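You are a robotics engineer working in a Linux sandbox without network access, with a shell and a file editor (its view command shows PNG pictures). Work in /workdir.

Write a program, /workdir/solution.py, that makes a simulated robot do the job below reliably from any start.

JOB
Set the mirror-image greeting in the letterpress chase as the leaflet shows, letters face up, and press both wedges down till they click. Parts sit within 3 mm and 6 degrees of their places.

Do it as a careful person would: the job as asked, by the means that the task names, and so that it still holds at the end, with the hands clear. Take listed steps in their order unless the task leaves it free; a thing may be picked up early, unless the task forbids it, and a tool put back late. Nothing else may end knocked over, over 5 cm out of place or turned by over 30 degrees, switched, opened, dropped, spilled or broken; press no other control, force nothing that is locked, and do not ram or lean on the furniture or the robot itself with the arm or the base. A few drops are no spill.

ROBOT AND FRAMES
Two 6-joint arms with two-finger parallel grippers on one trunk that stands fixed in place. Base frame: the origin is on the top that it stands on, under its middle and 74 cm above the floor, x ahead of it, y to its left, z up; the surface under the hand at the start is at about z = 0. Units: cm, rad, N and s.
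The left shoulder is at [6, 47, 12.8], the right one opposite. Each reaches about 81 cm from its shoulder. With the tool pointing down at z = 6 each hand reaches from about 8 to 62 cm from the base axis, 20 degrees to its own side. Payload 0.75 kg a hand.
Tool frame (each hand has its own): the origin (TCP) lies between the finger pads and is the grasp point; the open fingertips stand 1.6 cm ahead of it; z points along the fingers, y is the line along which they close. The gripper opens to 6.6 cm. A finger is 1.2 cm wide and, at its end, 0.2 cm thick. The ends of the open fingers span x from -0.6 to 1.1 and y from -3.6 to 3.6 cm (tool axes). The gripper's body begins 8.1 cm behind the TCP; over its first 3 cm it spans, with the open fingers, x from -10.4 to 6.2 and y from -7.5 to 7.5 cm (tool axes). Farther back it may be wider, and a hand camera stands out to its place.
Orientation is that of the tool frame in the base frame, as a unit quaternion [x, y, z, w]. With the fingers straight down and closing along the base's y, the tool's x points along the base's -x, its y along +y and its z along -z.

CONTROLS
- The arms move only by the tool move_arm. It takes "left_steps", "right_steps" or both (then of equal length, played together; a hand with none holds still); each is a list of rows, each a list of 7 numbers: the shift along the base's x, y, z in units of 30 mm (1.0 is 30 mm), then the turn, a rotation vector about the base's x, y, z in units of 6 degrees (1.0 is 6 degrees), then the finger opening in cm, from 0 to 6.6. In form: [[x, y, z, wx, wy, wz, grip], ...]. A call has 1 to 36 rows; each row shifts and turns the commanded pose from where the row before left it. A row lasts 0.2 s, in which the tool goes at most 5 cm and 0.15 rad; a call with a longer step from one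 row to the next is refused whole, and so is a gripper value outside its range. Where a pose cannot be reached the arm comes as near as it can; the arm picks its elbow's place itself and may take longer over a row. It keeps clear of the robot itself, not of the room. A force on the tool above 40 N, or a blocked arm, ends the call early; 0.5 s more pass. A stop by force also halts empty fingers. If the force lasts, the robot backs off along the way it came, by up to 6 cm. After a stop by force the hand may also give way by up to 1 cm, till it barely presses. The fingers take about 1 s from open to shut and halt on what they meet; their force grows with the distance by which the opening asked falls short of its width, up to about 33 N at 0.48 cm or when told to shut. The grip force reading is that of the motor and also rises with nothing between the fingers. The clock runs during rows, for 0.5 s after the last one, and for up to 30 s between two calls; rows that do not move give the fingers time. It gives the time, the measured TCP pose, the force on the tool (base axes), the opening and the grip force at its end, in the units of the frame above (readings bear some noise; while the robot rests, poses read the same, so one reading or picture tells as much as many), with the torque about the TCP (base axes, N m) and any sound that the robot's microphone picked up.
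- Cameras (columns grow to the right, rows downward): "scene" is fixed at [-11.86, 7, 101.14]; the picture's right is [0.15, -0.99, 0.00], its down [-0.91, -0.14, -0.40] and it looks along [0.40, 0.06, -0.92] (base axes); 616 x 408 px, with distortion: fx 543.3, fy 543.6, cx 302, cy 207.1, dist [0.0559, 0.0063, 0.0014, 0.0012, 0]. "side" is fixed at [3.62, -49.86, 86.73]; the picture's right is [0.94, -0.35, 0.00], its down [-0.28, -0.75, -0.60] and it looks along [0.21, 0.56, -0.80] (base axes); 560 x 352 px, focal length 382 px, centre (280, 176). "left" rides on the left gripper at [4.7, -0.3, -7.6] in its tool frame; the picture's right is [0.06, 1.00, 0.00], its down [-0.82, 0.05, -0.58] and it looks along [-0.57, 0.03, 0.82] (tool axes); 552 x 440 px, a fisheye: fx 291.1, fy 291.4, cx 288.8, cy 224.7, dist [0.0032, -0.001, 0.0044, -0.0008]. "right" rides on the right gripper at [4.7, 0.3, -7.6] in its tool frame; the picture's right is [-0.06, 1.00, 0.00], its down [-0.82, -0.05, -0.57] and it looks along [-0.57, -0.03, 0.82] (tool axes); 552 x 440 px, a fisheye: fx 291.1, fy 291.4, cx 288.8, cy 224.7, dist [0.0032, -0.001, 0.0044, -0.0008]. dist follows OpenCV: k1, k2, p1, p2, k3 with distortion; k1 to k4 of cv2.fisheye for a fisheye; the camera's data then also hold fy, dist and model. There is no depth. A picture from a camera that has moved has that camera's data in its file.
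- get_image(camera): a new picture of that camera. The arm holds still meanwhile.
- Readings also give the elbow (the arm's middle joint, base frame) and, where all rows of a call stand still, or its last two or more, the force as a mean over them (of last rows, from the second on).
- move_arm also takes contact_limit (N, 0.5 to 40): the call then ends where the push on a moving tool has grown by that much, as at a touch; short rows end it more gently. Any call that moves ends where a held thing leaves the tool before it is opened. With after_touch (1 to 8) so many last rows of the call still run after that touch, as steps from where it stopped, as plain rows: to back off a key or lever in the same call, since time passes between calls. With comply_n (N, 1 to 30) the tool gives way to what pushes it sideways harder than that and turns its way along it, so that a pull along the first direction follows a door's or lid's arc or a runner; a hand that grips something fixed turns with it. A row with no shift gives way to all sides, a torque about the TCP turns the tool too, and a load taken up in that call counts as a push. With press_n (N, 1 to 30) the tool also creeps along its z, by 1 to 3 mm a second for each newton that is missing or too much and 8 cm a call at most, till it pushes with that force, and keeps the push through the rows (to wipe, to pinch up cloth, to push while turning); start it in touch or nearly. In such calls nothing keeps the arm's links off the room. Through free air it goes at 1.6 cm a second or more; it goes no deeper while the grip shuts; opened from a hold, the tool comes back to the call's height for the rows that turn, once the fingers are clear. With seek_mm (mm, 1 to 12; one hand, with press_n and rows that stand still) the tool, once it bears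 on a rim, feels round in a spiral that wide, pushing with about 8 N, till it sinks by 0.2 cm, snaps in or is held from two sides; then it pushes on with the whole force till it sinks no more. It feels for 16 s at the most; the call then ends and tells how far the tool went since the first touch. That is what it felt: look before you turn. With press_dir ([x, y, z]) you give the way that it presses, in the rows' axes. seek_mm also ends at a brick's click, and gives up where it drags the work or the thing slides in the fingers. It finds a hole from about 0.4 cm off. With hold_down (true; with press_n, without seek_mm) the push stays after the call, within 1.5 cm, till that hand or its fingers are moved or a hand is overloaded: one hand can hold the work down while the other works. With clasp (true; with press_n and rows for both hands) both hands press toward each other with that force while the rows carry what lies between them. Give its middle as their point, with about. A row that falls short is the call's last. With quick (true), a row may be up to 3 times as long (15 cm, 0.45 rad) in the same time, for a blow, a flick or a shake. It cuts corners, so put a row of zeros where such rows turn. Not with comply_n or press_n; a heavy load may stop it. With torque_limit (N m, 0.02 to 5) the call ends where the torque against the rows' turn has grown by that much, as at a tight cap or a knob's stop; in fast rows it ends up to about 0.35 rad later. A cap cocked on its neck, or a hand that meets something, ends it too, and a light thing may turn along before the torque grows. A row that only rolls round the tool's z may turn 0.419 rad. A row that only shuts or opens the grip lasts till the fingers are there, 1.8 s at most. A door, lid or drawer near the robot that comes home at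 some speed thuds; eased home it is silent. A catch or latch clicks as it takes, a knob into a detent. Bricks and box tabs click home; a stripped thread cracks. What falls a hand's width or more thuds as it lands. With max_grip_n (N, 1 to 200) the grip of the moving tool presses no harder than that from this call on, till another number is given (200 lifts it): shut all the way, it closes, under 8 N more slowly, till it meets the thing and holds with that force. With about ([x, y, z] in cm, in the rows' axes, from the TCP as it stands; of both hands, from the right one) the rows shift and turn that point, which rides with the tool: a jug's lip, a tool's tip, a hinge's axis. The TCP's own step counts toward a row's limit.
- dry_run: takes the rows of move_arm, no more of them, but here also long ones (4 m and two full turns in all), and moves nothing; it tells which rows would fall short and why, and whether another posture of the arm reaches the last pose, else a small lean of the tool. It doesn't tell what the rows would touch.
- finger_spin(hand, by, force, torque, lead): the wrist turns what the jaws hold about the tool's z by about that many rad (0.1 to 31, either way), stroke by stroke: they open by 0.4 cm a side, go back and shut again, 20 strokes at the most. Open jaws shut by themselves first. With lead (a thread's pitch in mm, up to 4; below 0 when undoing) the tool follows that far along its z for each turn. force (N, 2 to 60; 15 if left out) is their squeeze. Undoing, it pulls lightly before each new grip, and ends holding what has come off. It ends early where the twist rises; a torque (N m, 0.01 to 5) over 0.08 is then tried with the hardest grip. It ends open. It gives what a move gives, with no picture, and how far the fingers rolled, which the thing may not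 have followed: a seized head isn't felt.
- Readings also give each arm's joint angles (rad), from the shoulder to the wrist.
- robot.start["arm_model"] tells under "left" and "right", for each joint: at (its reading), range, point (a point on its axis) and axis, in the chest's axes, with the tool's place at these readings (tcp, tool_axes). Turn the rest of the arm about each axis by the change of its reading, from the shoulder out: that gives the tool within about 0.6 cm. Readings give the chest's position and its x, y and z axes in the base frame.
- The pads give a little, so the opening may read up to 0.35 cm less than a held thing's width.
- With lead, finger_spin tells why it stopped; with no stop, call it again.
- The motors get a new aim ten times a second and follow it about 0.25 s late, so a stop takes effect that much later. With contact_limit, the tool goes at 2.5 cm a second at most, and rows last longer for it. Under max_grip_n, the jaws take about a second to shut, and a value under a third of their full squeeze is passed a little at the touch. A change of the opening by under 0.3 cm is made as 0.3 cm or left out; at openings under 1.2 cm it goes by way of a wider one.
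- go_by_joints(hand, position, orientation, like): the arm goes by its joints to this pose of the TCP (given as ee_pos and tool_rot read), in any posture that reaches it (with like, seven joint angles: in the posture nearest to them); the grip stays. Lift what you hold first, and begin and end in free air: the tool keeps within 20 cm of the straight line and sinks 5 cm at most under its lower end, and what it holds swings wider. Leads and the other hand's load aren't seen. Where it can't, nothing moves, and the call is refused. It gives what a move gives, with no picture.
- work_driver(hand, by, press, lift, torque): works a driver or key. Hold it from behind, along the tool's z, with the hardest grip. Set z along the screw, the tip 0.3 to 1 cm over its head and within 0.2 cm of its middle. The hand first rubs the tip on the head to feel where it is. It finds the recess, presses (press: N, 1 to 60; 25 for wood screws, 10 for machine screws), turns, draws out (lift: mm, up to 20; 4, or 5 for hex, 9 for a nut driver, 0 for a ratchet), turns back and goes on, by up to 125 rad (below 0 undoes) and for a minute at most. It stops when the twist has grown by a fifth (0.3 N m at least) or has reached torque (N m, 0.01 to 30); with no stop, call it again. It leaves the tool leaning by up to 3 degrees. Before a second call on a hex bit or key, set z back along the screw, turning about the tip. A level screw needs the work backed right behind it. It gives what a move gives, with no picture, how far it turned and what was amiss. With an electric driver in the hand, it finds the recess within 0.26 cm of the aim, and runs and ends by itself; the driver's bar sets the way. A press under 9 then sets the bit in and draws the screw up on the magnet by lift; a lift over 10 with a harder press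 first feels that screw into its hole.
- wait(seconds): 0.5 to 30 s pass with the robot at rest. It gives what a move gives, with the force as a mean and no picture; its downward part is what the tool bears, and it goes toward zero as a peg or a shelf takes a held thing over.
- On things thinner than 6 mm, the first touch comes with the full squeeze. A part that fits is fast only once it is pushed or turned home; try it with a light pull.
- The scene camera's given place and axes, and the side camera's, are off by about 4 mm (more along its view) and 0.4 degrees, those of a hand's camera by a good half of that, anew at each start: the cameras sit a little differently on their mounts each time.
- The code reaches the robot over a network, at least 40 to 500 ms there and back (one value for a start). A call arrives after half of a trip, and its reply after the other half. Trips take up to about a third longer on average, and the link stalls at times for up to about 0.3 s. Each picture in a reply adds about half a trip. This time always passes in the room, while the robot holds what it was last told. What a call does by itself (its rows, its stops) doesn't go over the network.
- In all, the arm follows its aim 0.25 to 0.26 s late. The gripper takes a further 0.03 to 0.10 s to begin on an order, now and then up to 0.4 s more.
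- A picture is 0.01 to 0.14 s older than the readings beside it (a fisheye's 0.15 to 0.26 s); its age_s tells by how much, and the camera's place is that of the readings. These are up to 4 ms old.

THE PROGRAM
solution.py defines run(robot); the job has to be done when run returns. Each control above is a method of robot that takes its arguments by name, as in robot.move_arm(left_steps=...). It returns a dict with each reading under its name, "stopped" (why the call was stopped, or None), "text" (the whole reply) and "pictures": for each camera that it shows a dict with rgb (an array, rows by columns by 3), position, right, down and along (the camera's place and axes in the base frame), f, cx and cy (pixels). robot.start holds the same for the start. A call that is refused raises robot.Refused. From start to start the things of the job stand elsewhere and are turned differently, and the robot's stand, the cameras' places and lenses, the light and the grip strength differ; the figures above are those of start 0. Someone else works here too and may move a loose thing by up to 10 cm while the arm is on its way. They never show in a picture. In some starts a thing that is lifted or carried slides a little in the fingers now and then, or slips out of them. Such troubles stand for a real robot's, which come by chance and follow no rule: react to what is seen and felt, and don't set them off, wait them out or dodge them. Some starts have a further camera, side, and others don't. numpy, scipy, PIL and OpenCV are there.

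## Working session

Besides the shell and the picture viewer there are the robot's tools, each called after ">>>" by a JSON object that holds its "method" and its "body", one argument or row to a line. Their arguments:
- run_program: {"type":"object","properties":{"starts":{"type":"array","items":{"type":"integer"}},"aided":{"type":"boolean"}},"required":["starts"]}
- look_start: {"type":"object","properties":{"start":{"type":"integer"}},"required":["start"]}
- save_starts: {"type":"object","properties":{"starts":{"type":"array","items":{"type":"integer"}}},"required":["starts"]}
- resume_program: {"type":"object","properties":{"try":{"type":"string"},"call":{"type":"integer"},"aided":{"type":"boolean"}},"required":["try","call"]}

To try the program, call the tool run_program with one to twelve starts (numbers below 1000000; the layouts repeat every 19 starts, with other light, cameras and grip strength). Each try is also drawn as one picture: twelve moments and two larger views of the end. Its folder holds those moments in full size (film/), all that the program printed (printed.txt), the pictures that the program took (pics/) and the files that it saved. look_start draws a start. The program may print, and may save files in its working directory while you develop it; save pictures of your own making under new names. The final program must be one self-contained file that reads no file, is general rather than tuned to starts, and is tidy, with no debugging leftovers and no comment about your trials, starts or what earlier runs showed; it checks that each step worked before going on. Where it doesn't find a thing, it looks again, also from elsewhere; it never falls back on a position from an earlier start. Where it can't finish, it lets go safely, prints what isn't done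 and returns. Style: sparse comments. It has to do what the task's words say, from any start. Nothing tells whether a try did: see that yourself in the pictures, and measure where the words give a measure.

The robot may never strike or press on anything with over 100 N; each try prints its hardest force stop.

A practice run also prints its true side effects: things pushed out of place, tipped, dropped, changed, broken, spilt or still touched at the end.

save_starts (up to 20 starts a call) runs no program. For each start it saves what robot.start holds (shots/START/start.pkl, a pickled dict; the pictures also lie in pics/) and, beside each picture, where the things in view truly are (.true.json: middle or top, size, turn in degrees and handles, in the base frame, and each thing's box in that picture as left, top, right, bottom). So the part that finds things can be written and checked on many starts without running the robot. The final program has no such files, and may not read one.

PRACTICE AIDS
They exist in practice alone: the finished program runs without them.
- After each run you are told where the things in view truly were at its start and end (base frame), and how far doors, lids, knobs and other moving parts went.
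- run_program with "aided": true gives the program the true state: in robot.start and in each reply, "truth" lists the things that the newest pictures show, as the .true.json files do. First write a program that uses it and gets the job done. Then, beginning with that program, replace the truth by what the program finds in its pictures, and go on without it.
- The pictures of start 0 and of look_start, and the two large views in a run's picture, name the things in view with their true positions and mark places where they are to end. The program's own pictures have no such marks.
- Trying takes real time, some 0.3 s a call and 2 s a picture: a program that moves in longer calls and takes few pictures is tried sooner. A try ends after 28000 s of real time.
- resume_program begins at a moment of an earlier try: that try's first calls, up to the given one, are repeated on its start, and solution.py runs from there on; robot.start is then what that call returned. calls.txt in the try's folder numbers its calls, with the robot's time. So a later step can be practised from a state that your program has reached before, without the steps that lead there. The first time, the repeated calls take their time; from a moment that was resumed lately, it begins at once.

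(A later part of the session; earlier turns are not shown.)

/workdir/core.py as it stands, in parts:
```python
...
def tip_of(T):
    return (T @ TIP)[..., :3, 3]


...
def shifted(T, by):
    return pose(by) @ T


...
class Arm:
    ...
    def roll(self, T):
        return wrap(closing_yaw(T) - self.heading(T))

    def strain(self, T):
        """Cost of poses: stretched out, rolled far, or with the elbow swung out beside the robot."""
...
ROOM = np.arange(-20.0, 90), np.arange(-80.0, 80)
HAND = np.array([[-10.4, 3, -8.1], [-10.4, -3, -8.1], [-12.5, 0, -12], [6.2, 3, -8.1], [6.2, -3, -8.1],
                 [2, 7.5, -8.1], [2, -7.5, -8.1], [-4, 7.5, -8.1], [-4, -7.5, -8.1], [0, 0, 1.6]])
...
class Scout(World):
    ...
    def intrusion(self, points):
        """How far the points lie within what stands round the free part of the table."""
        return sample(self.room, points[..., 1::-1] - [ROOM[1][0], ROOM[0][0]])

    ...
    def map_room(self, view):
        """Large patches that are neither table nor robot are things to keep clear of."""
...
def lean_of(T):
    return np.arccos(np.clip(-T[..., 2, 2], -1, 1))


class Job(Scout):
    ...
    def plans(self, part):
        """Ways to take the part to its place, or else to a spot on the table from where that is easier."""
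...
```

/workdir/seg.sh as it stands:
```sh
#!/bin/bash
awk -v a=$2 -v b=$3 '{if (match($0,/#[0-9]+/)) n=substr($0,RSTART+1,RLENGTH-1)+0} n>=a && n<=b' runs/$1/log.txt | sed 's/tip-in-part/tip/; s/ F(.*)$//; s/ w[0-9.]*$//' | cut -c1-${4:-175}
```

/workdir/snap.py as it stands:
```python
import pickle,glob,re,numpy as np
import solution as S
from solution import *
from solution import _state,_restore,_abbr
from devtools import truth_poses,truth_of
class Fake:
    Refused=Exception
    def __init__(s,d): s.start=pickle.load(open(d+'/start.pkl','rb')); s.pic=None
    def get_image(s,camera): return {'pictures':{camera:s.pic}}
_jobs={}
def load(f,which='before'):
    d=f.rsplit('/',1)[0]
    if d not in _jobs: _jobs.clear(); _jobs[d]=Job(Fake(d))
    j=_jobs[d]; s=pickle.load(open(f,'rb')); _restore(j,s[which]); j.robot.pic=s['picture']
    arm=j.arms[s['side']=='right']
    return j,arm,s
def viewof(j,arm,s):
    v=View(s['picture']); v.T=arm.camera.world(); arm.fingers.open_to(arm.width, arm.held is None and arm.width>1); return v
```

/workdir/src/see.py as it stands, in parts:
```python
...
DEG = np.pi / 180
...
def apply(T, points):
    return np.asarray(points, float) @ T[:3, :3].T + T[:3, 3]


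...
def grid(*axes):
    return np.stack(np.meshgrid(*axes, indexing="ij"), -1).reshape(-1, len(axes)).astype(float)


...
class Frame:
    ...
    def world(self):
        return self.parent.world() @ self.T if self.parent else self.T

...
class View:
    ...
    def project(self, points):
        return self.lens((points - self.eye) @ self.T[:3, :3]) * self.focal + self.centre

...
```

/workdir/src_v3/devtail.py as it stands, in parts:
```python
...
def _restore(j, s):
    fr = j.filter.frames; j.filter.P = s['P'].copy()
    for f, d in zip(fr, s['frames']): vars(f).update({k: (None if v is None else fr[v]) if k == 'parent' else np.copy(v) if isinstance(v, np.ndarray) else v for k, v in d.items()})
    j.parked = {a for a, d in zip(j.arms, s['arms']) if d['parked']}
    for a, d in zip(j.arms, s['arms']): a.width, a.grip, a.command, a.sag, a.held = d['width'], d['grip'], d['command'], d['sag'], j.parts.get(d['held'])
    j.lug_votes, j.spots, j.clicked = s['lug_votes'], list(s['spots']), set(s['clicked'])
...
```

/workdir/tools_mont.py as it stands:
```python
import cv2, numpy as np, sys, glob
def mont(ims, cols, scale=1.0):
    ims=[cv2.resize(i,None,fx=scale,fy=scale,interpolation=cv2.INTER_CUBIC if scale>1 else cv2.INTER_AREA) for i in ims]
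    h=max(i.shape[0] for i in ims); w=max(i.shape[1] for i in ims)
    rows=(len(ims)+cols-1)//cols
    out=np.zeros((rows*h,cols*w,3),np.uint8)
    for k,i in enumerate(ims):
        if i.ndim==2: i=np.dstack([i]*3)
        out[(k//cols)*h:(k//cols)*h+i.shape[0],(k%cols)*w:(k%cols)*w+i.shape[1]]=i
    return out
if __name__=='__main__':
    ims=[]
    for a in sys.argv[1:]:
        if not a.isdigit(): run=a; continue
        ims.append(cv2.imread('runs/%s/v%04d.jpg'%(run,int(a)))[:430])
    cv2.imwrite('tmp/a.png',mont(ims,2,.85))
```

View /workdir/tmp/a.png

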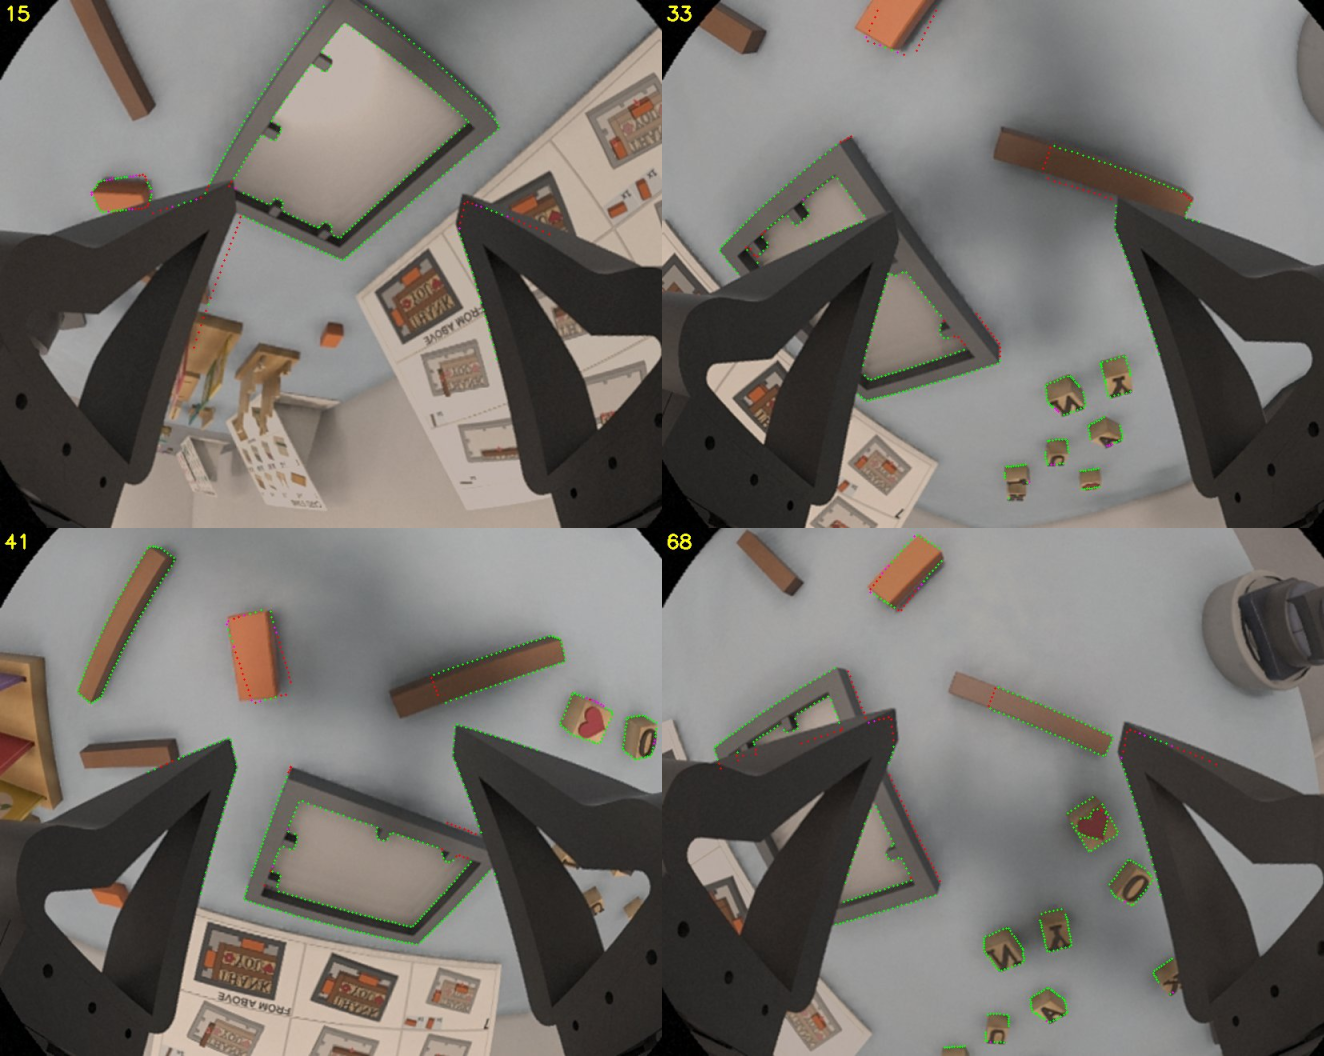

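```bash
cd /workdir && for s in 16 21; do ./seg.sh 011_start$s 3 48 150 | grep -E "look|INSPECT|OVERV" | sed 's/ch:[0-9/.]* *//; s/fi:[0-9/.]* *//' | tr '\n' ' ' | cut -c1-1500; echo; done; python - <<'E'
import cv2
from tools_mont import mont
cv2.imwrite('tmp/a.png',mont([cv2.imread('runs/011_start%d/v%04d.jpg'%n) for n in ((11,19),(11,24))],2,.8))
E
```

```text
#5 t7 INSPECT (30.1 4.2 0.0)   #7 look r  #7 t11 INSPECT (29.8 4.3 0.0)   #9 look r +w1,b1 #9 t16 INSPECT (29.7 4.3 0.0)   #11 look r +he #12 t21 INSPECT (29.6 4.2 0.0)   #15 look l +Y,fl #15 t30 INSPECT (30.0 3.8 0.0)   #17 look l +K #17 t35 INSPECT (30.0 3.8 0.0)   #19 look l  #20 t42 INSPECT (34.1 21.4 1.2)   #22 look l +H,A #22 t46 INSPECT (16.9 29.9 1.2)   #24 look l +N #24 t50 INSPECT (32.7 -21.0 1.2)   #27 look r +b3,w2 #27 t58 INSPECT (27.3 -30.3 1.2)   #29 look r b2:84/0.60 +b2 #29 t61 OVERVIEW #32 t66 OVERVIEW #35 t69 INSPECT (32.0 40.0 1.2)   #37 look l +T,O,U   #41 look l K:64/0.91 tip(0.01 0.07 6.48) lean16.0   #43 look l K:64/0.77 tip(0.01 -0.08 2.86) lean15.8   #47 look l K:51/0.88 tip(-0.08 -0.00 1.31) lean14.8 

#5 t7 INSPECT (28.9 -1.8 0.0)   #7 look r +T,b1 #7 t11 INSPECT (29.0 -1.3 0.0)   #9 look r +w2,Y #9 t16 INSPECT (29.1 -1.3 0.0)   #11 look r +A #12 t21 INSPECT (29.1 -1.3 0.0)   #15 look l +H #15 t31 INSPECT (29.0 -1.4 0.0)   #17 look l +he #17 t35 INSPECT (28.9 -1.3 0.0)   #19 look l  #20 t42 INSPECT (34.4 18.0 1.2)   #22 look l +K,N #22 t45 INSPECT (32.8 -19.2 1.2)   #25 look r +w1 #25 t52 INSPECT (28.9 -32.1 1.2)   #27 look r +b2 #27 t56 INSPECT (59.2 -26.3 1.2)   #30 look r b1:70/0.59 w1:12/0.42 #30 t60 OVERVIEW #33 t65 INSPECT (59.2 -26.3 1.2)   #35 look r +b3 #35 t69 OVERVIEW #38 t74 INSPECT (32.0 40.0 1.2)   #40 look l +O,fl #40 t76 INSPECT (48.0 40.0 1.2)   #42 look l  #42 t79 INSPECT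 (48.0 24.0 1.2)   #44 look l  #44 t82 INSPECT (32.0 24.0 1.2)   #46 look l  #46 t85 INSPECT (16.0 24.0 1.2)   #48 look l +U 
```

View /workdir/tmp/a.png

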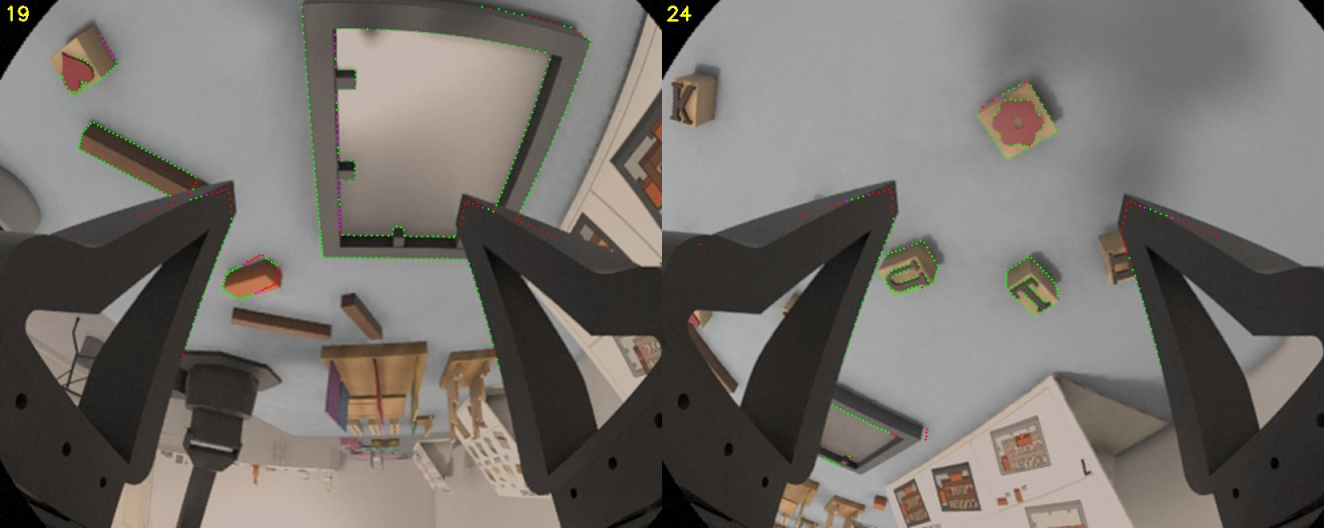

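```bash
cd /workdir && ./seg.sh 011_start8 146 170 260; grep -l "left the tool" runs/*/log.txt; grep -h -c "PICK" runs/01[01]*/log.txt | tr '\n' ' '; ./seg.sh 011_start21 392 412 220
```

```text
#146 t201 PICK right b1 (0.4 0.0 2.5)lean0 yaw-0
  #147 go r (35.2 -8.9 6.2) miss(-0.05 -0.08 -1.07) (-0.9 0.5 0.3)
  #148 look r b1:74/1.00 tip(0.03 -0.04 5.11) lean1.1
  #149 go r (35.3 -8.9 2.6) miss(-0.05 0.29 -0.01) (0.0 -0.3 -0.2)
  #150 look r b1:71/1.00 b3:36/0.64 tip(0.07 -0.31 2.57) lean0.3
  #151 go r (35.3 -8.9 0.9) miss(0.02 0.14 -0.05) (0.2 0.3 -0.1)
  #152 grip 0.0 -> 1.50 f32
   #153 move_arm says: stopped in row 6 (right hand): the held thing left the tool; the commanded pose is now the measured one
  #154 go r (35.2 -9.0 6.2) miss(0.02 0.06 -0.57) (-0.3 0.4 -0.2)
#154 t213 LOSE b1
#154 t213 SET b1
#154 t213 INSPECT (35.2 -9.1 4.9)
  #155 go r (35.2 -9.1 11.0) miss(0.07 -0.11 -0.07) (-0.3 0.3 0.1)
  #156 look r ch:23/0.87 b1:80/1.00 +b1 tip(-0.03 0.68 10.92) lean0.4
  plans [(0.2, 'r', 'in'), (0.3, 'r', 'in'), (0.3, 'r', 'in')]
#158 t214 PICK right b1 (0.4 0.0 2.5)lean0 yaw-0
  #159 go r (35.2 -9.7 6.2) miss(-0.12 -0.06 0.09) (0.2 -0.1 0.0)
  #160 look r b1:74/1.00 tip(0.12 0.07 6.32) lean0.3
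  #161 go r (35.2 -9.7 2.6) miss(0.01 0.08 -0.05) (0.1 -0.2 -0.4)
  #162 look r b1:71/1.00 b3:45/0.62 tip(0.01 -0.10 2.52) lean0.3
  #163 go r (35.2 -9.7 0.9) miss(-0.06 -0.01 -0.02) (0.2 -0.2 -0.0)
  #164 grip 0.0 -> 1.50 f31
  #165 go r (35.2 -9.7 6.2) miss(0.18 0.19 -0.21) (-0.5 0.3 0.1)
  #166 look r b1:54/1.00 tip(0.01 0.00 0.84) lean0.0
#166 t223 INSERT right b1 (-2.1 2.1 0.8)
  #167 go r (20.6 2.0 6.2) miss(0.15 -0.09 -0.41) (0.2 -0.2 0.4)
  #168 look r ch:83/0.93 b1:59/1.00 b1 est(0.66 -1.10 4.12) y0.6 t0.0 true(0.68 -1.11 4.20) y1 t0 tip(0.01 0.00 0.84) lean0.2
  #169 go r (20.6 2.0 4.3) miss(-0.19 -0.07 0.29) (0.0 -0.1 -0.3)
  #170 look r ch:78/0.96 he:30/0.60 b1:59/1.00 b1 est(0.22 -1.15 2.99) y-0.3 t0.2 true(0.27 -1.18 3.00) y0 t0 tip(0.00 0.00 0.84) lean0.2
runs/011_start8/log.txt
15 15 11 16 20 16 17 0 18 20 21 17 18 17 16 17 63 17   #392 look r ch:131/0.82 fl:51/0.94 fl est(0.18 -0.02 0.00) y-0.7 t0.0 true(0.18 -0.06 0.00) y-1 t0
#392 t588 SET b2
  plans [(18.1, 'r', 'in'), (18.6, 'r', 'in'), (19.0, 'r', 'in')]
#394 t588 PICK right b2 (-0.9 0.0 2.3)lean16 yaw180
  #396 go r (29.4 -31.9 6.2) miss(0.27 0.16 0.25) (0.9 -0.5 0.1)
  #397 look r b2:80/1.00 tip(0.16 0.32 6.39) lean16.5
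  #398 go r (29.4 -32.0 2.6) miss(0.08 -0.06 0.03) (0.1 -0.1 0.5)
  #399 look r b2:80/1.00 tip(0.26 -0.11 2.62) lean16.3
   #400 move_arm says: stopped in row 4 (right hand): the force on the tool passed its limit at 40 N (the readings are from after the stop); the commanded pose is now the measured one
  #401 go r (29.4 -32.0 0.9) miss(1.43 0.19 1.84) (0.5 -3.1 3.9)
#402 t604 SET b2
  plans [(22.9, 'r', 'in'), (24.6, 'r', 'relay'), (25.3, 'r', 'in')]
#404 t604 PICK right b2 (-0.2 0.0 2.5)lean24 yaw-0
  #405 go r (30.4 -31.2 6.2) miss(-0.20 -0.09 0.27) (-0.1 0.0 -0.4)
  #406 go r (22.9 -26.1 6.5) miss(-0.01 0.12 -0.19) (-0.4 -0.1 0.0)
  #408 go r (29.4 -32.0 6.2) miss(-0.26 0.00 -0.12) (0.3 0.2 0.2)
  #409 look r b2:67/1.00 fi:80/0.50 tip(-0.02 -0.20 6.15) lean23.9
  #410 go r (29.4 -32.0 2.6) miss(-0.14 0.04 -0.13) (-0.1 0.2 -0.2)
  #411 look r b2:73/1.00 w1:20/0.20 tip(-0.04 -0.09 2.49) lean23.9
  #412 go r (29.4 -32.0 0.9) miss(0.06 -0.05 -0.01) (-0.1 0.1 0.1)
```

```bash
cd /workdir && python - <<'E'
from snap import *
import cv2
from tools_mont import mont
j,arm,s=load('runs/011_start21/s0399.pkl','after')
c=pickle.load(open('runs/011_start21/c0392.pkl','rb')); j.room=c['room']
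v=View(j.robot.start['pictures']['scene']); im=np.asarray(j.robot.start['pictures']['scene']['rgb'])[...,::-1].copy()
im=cv2.resize(im,None,fx=1.5,fy=1.5)
cells=grid(*ROOM,[0]).reshape(*j.room.shape,3)
for p in cells[np.abs(j.room)<=1]: cv2.circle(im,tuple((v.project(p)*1.5).astype(int)),1,(0,255,255),-1)
T=shifted(arm.T,-Z*1.7)
for p in apply(T,HAND): cv2.circle(im,tuple((v.project(p)*1.5).astype(int)),3,(0,0,255),-1); print(p.round(1), j.intrusion(p[None]).round(1))
print(arm.strain(T), arm.roll(T)/DEG, arm.joints.q)
cv2.imwrite('tmp/a.png',mont([im,cv2.imread('runs/011_start21/v0399.jpg')],2,.85))
E
grep -E "^  #401" runs/011_start21/log.txt
```

```text
[ 16.3 -33.6   7.1] [-9.8]
[ 17.  -27.6   7.1] [-11.]
[ 13.5 -30.2  10.3] [-13.]
[ 32.1 -35.4  11.8] [3.3]
[ 32.8 -29.5  11.8] [-2.7]
[ 27.5 -39.4  10.6] [2.6]
[ 29.3 -24.5  10.6] [-7.5]
[ 21.8 -38.8   9. ] [-3.4]
[ 23.6 -23.9   8.9] [-8.8]
[ 29.2 -32.1   0.8] [1.1]
0.22837181579717747 130.8474120491733 [ 0.72 -0.16  2.46 -0.29  0.66 -2.03]
  #401 go r (29.4 -32.0 0.9) miss(1.43 0.19 1.84) (0.5 -3.1 3.9) w3.57 F(-0 1 6)
```

View /workdir/tmp/a.png

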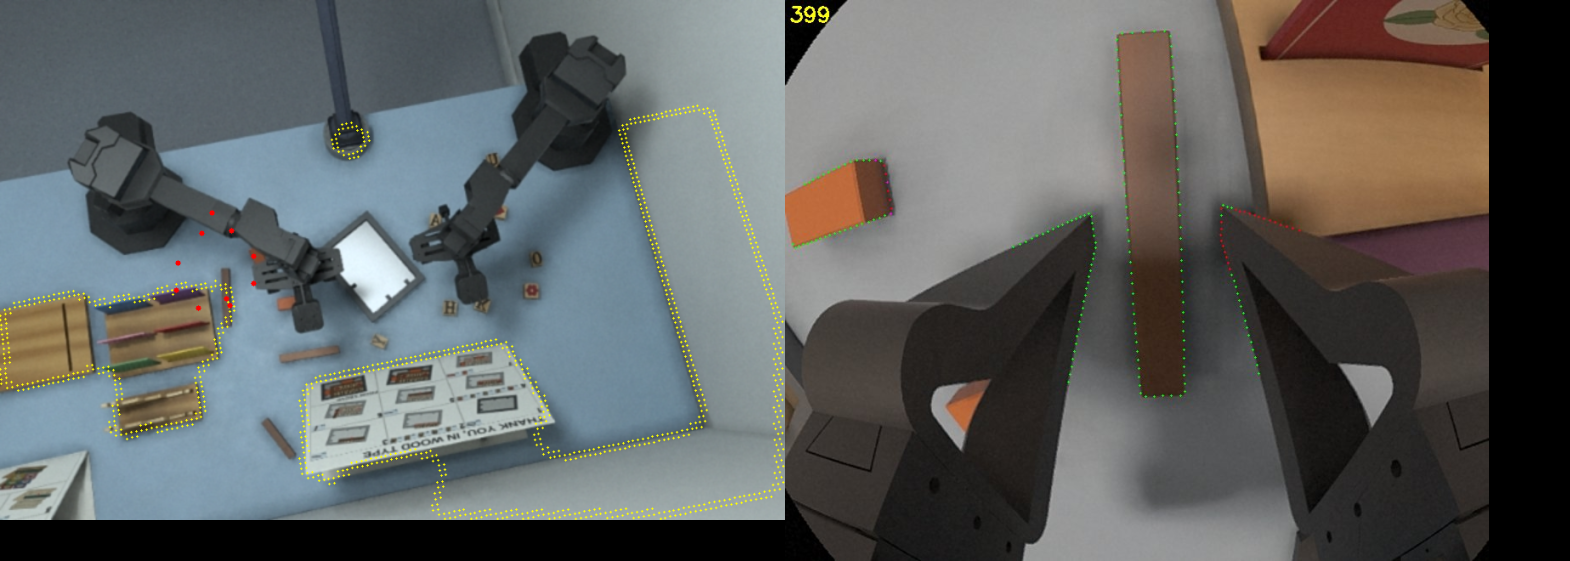

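```bash
cd /workdir && for d in runs/009_* runs/010_* runs/011_*; do awk -v d=${d#runs/} '/ plans /{p=$0} /PICK/{ if (p!="") {split(p,a,/[(,]/); if (a[2]+0>5) printf "%s %s %s %s | ", $5, a[2], a[4], ""; p=""} } END{print d}' $d/log.txt | cut -c1-300; done
```

```text
A 9.0  'relay')  | 009_start0
b1 5.3  'in')  | Y 15.0  'relay')  | 009_start12
009_start17
A 5.4  'in')  | T 5.4  'in')  | 009_start4
N 7.7  'in')  | b3 6.5  'in')  | 010_start1
Y 5.8  'in')  | fl 7.7  'relay')  | 010_start2
010_start3
b2 7.5  'in')  | 010_start5
K 9.0  'relay')  | A 9.0  'in')  | b1 6.1  'in')  | fl 7.5  'relay')  | w1 7.2  'relay')  | 010_start7
A 8.3  'relay')  | 010_start9
K 9.5  'in')  | U 11.8  'relay')  | 011_start10
011_start11
H 10.0  'in')  | b3 5.5  'in')  | w1 5.4  'in')  | 011_start13
Y 5.5  'in')  | w1 6.0  'in')  | w2 10.0  'relay')  | 011_start14
A 13.2  'relay')  | T 9.2  'relay')  | w1 10.3  'in')  | w1 8.0  'relay')  | 011_start15
N 7.1  'in')  | b1 9.8  'in')  | 011_start16
N 5.4  'in')  | H 9.5  'relay')  | b2 35.6  'in')  | 011_start18
A 9.3  'relay')  | T 7.6  'relay')  | 011_start19
Y 7.5  'in')  | b2 18.1  'in')  | b2 22.9  'in')  | b3 8.1  'in')  | 011_start21
N 7.4  'in')  | w1 6.0  'in')  | w1 5.9  'in')  | 011_start22
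K 5.4  'in')  | N 7.3  'in')  | H 10.0  'in')  | H 8.4  'relay')  | b1 8.4  'relay')  | b1 15.2  'in')  | b1 15.2  'in')  | b1 15.6  'relay')  | b1 9.1  'in')  | he 7.7  'relay')  | he 8.5  'relay')  | he 9.8  'relay')  | he 15.5  'in')  | he 15.3  'in')  | he 17.2  'in')  | he 22.7  'relay')  | he 
b3 10.8  'in')  | 011_start8
```

```bash
cd /workdir && cat > d5.py <<'E'
from snap import *
import cv2,sys
from tools_mont import mont
def show(d,n,name):
    j=Job(Fake(d)); c=pickle.load(open('%s/c%04d.pkl'%(d,n),'rb')); _restore(j,c); j.room=c['room']
    pics=sorted(glob.glob(d+'/pics/*scene.png'))
    v=View(j.robot.start['pictures']['scene']); im=cv2.imread(pics[-1]) 
    if len(sys.argv)>1:
        for p in pics:
            j.map_room(View(dict(j.robot.start['pictures']['scene'],rgb=cv2.imread(p)[...,::-1])))
    im=cv2.resize(im,None,fx=1.5,fy=1.5)
    cells=grid(*ROOM,[0]).reshape(*j.room.shape,3)
    for p in cells[np.abs(j.room)==1]: cv2.circle(im,tuple((v.project(p)*1.5).astype(int)),1,(0,255,255),-1)
    part=j.parts[name]; pl=j.plans(part); cost,arm,grip,parent,goal=pl[0]; T=part.world()@grip
    for p in apply(T,HAND): cv2.circle(im,tuple((v.project(p*[1,1,0])*1.5).astype(int)),3,(0,0,255),-1)
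    print(d,name,'%.1f'%cost,arm.side,'in' if parent else 'relay','spot',tip_of(grip).round(1),'lean %.0f'%(lean_of(T)/DEG),'strain %.1f'%arm.strain(T),'intr %.1f'%j.intrusion(apply(T,HAND)).max())
    return im[100:]
cv2.imwrite('tmp/a.png',mont([show('runs/011_start18',316,'second long bar'),show('runs/011_start21',392,'second long bar'),show('runs/011_start15',77,'A'),show('runs/011_start8',329,'short bar')],2,.8))
E
python d5.py; ls runs/011_start18/pics | grep scene
```

```text
000_scene.json
000_scene.png
006_scene.json
006_scene.png
015_scene.json
015_scene.png
025_scene.json
025_scene.pngTraceback (most recent call last):
  File "/workdir/d5.py", line 18, in <module>
    cv2.imwrite('tmp/a.png',mont([show('runs/011_start18',316,'second long bar'),show('runs/011_start21',392,'second long bar'),show('runs/011_start15',77,'A'),show('runs/011_start8',329,'short bar')],2,.8))
                                  ~~~~^^^^^^^^^^^^^^^^^^^^^^^^^^^^^^^^^^^^^^^^^^
  File "/workdir/d5.py", line 5, in show
    j=Job(Fake(d)); c=pickle.load(open('%s/c%04d.pkl'%(d,n),'rb')); _restore(j,c); j.room=c['room']
                                                                    ^^^^^^^^
NameError: name '_restore' is not defined
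```

View /workdir/tmp/a.png

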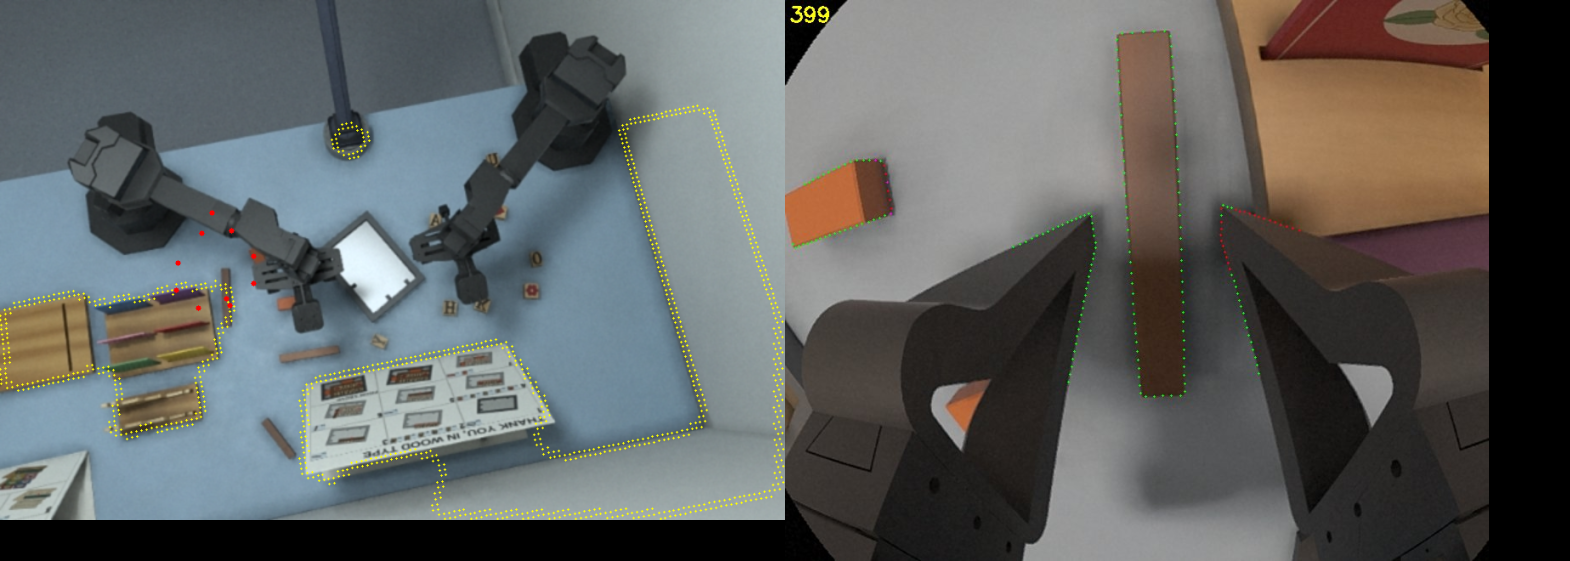

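```bash
cd /workdir && sed -i 's/^import cv2,sys/import cv2,sys\nfrom solution import _restore/' d5.py && python d5.py
```

```text
Traceback (most recent call last):
  File "/workdir/d5.py", line 19, in <module>
    cv2.imwrite('tmp/a.png',mont([show('runs/011_start18',316,'second long bar'),show('runs/011_start21',392,'second long bar'),show('runs/011_start15',77,'A'),show('runs/011_start8',329,'short bar')],2,.8))
                                  ~~~~^^^^^^^^^^^^^^^^^^^^^^^^^^^^^^^^^^^^^^^^^^
  File "/workdir/d5.py", line 15, in show
    part=j.parts[name]; pl=j.plans(part); cost,arm,grip,parent,goal=pl[0]; T=part.world()@grip
                           ~~~~~~~^^^^^^
  File "/workdir/solution.py", line 1694, in g
    if after: after(self, r, c, *a, **k)
              ~~~~~^^^^^^^^^^^^^^^^^^^^^
  File "/workdir/solution.py", line 1741, in <lambda>
    _wrap(Job, 'plans', lambda j, r, c, *a, **k: _log('  plans', [(round(float(p[0]), 1), p[1].side[0], 'in' if p[3] else 'relay') for p in r[:3]]))
                                                 ~~~~^^^^^^^^^^^^^^^^^^^^^^^^^^^^^^^^^^^^^^^^^^^^^^^^^^^^^^^^^^^^^^^^^^^^^^^^^^^^^^^^^^^^^^^^^^^^^^
  File "/workdir/solution.py", line 1649, in _log
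    _S['log'].write(' '.join(str(x) for x in a) + '\n'); _S['log'].flush()
    ^^^^^^^^^^^^^^^
AttributeError: 'NoneType' object has no attribute 'write'
```

```bash
cd /workdir && sed -i "s/^class Fake:/import os\nS._S['log']=open(os.devnull,'w')\nclass Fake:/" snap.py && python d5.py
```

```text
runs/011_start18 second long bar 35.6 right in spot [0.  0.  0.9] lean 16 strain 0.1 intr 5.0
runs/011_start21 second long bar 18.1 right in spot [0.  0.  0.9] lean 16 strain 0.2 intr 3.4
runs/011_start15 A 11.5 left relay spot [0.  0.  1.4] lean 16 strain 1.4 intr -1.0
runs/011_start8 short bar 9.7 right in spot [0.  0.  0.9] lean 8 strain 0.2 intr 2.1
```

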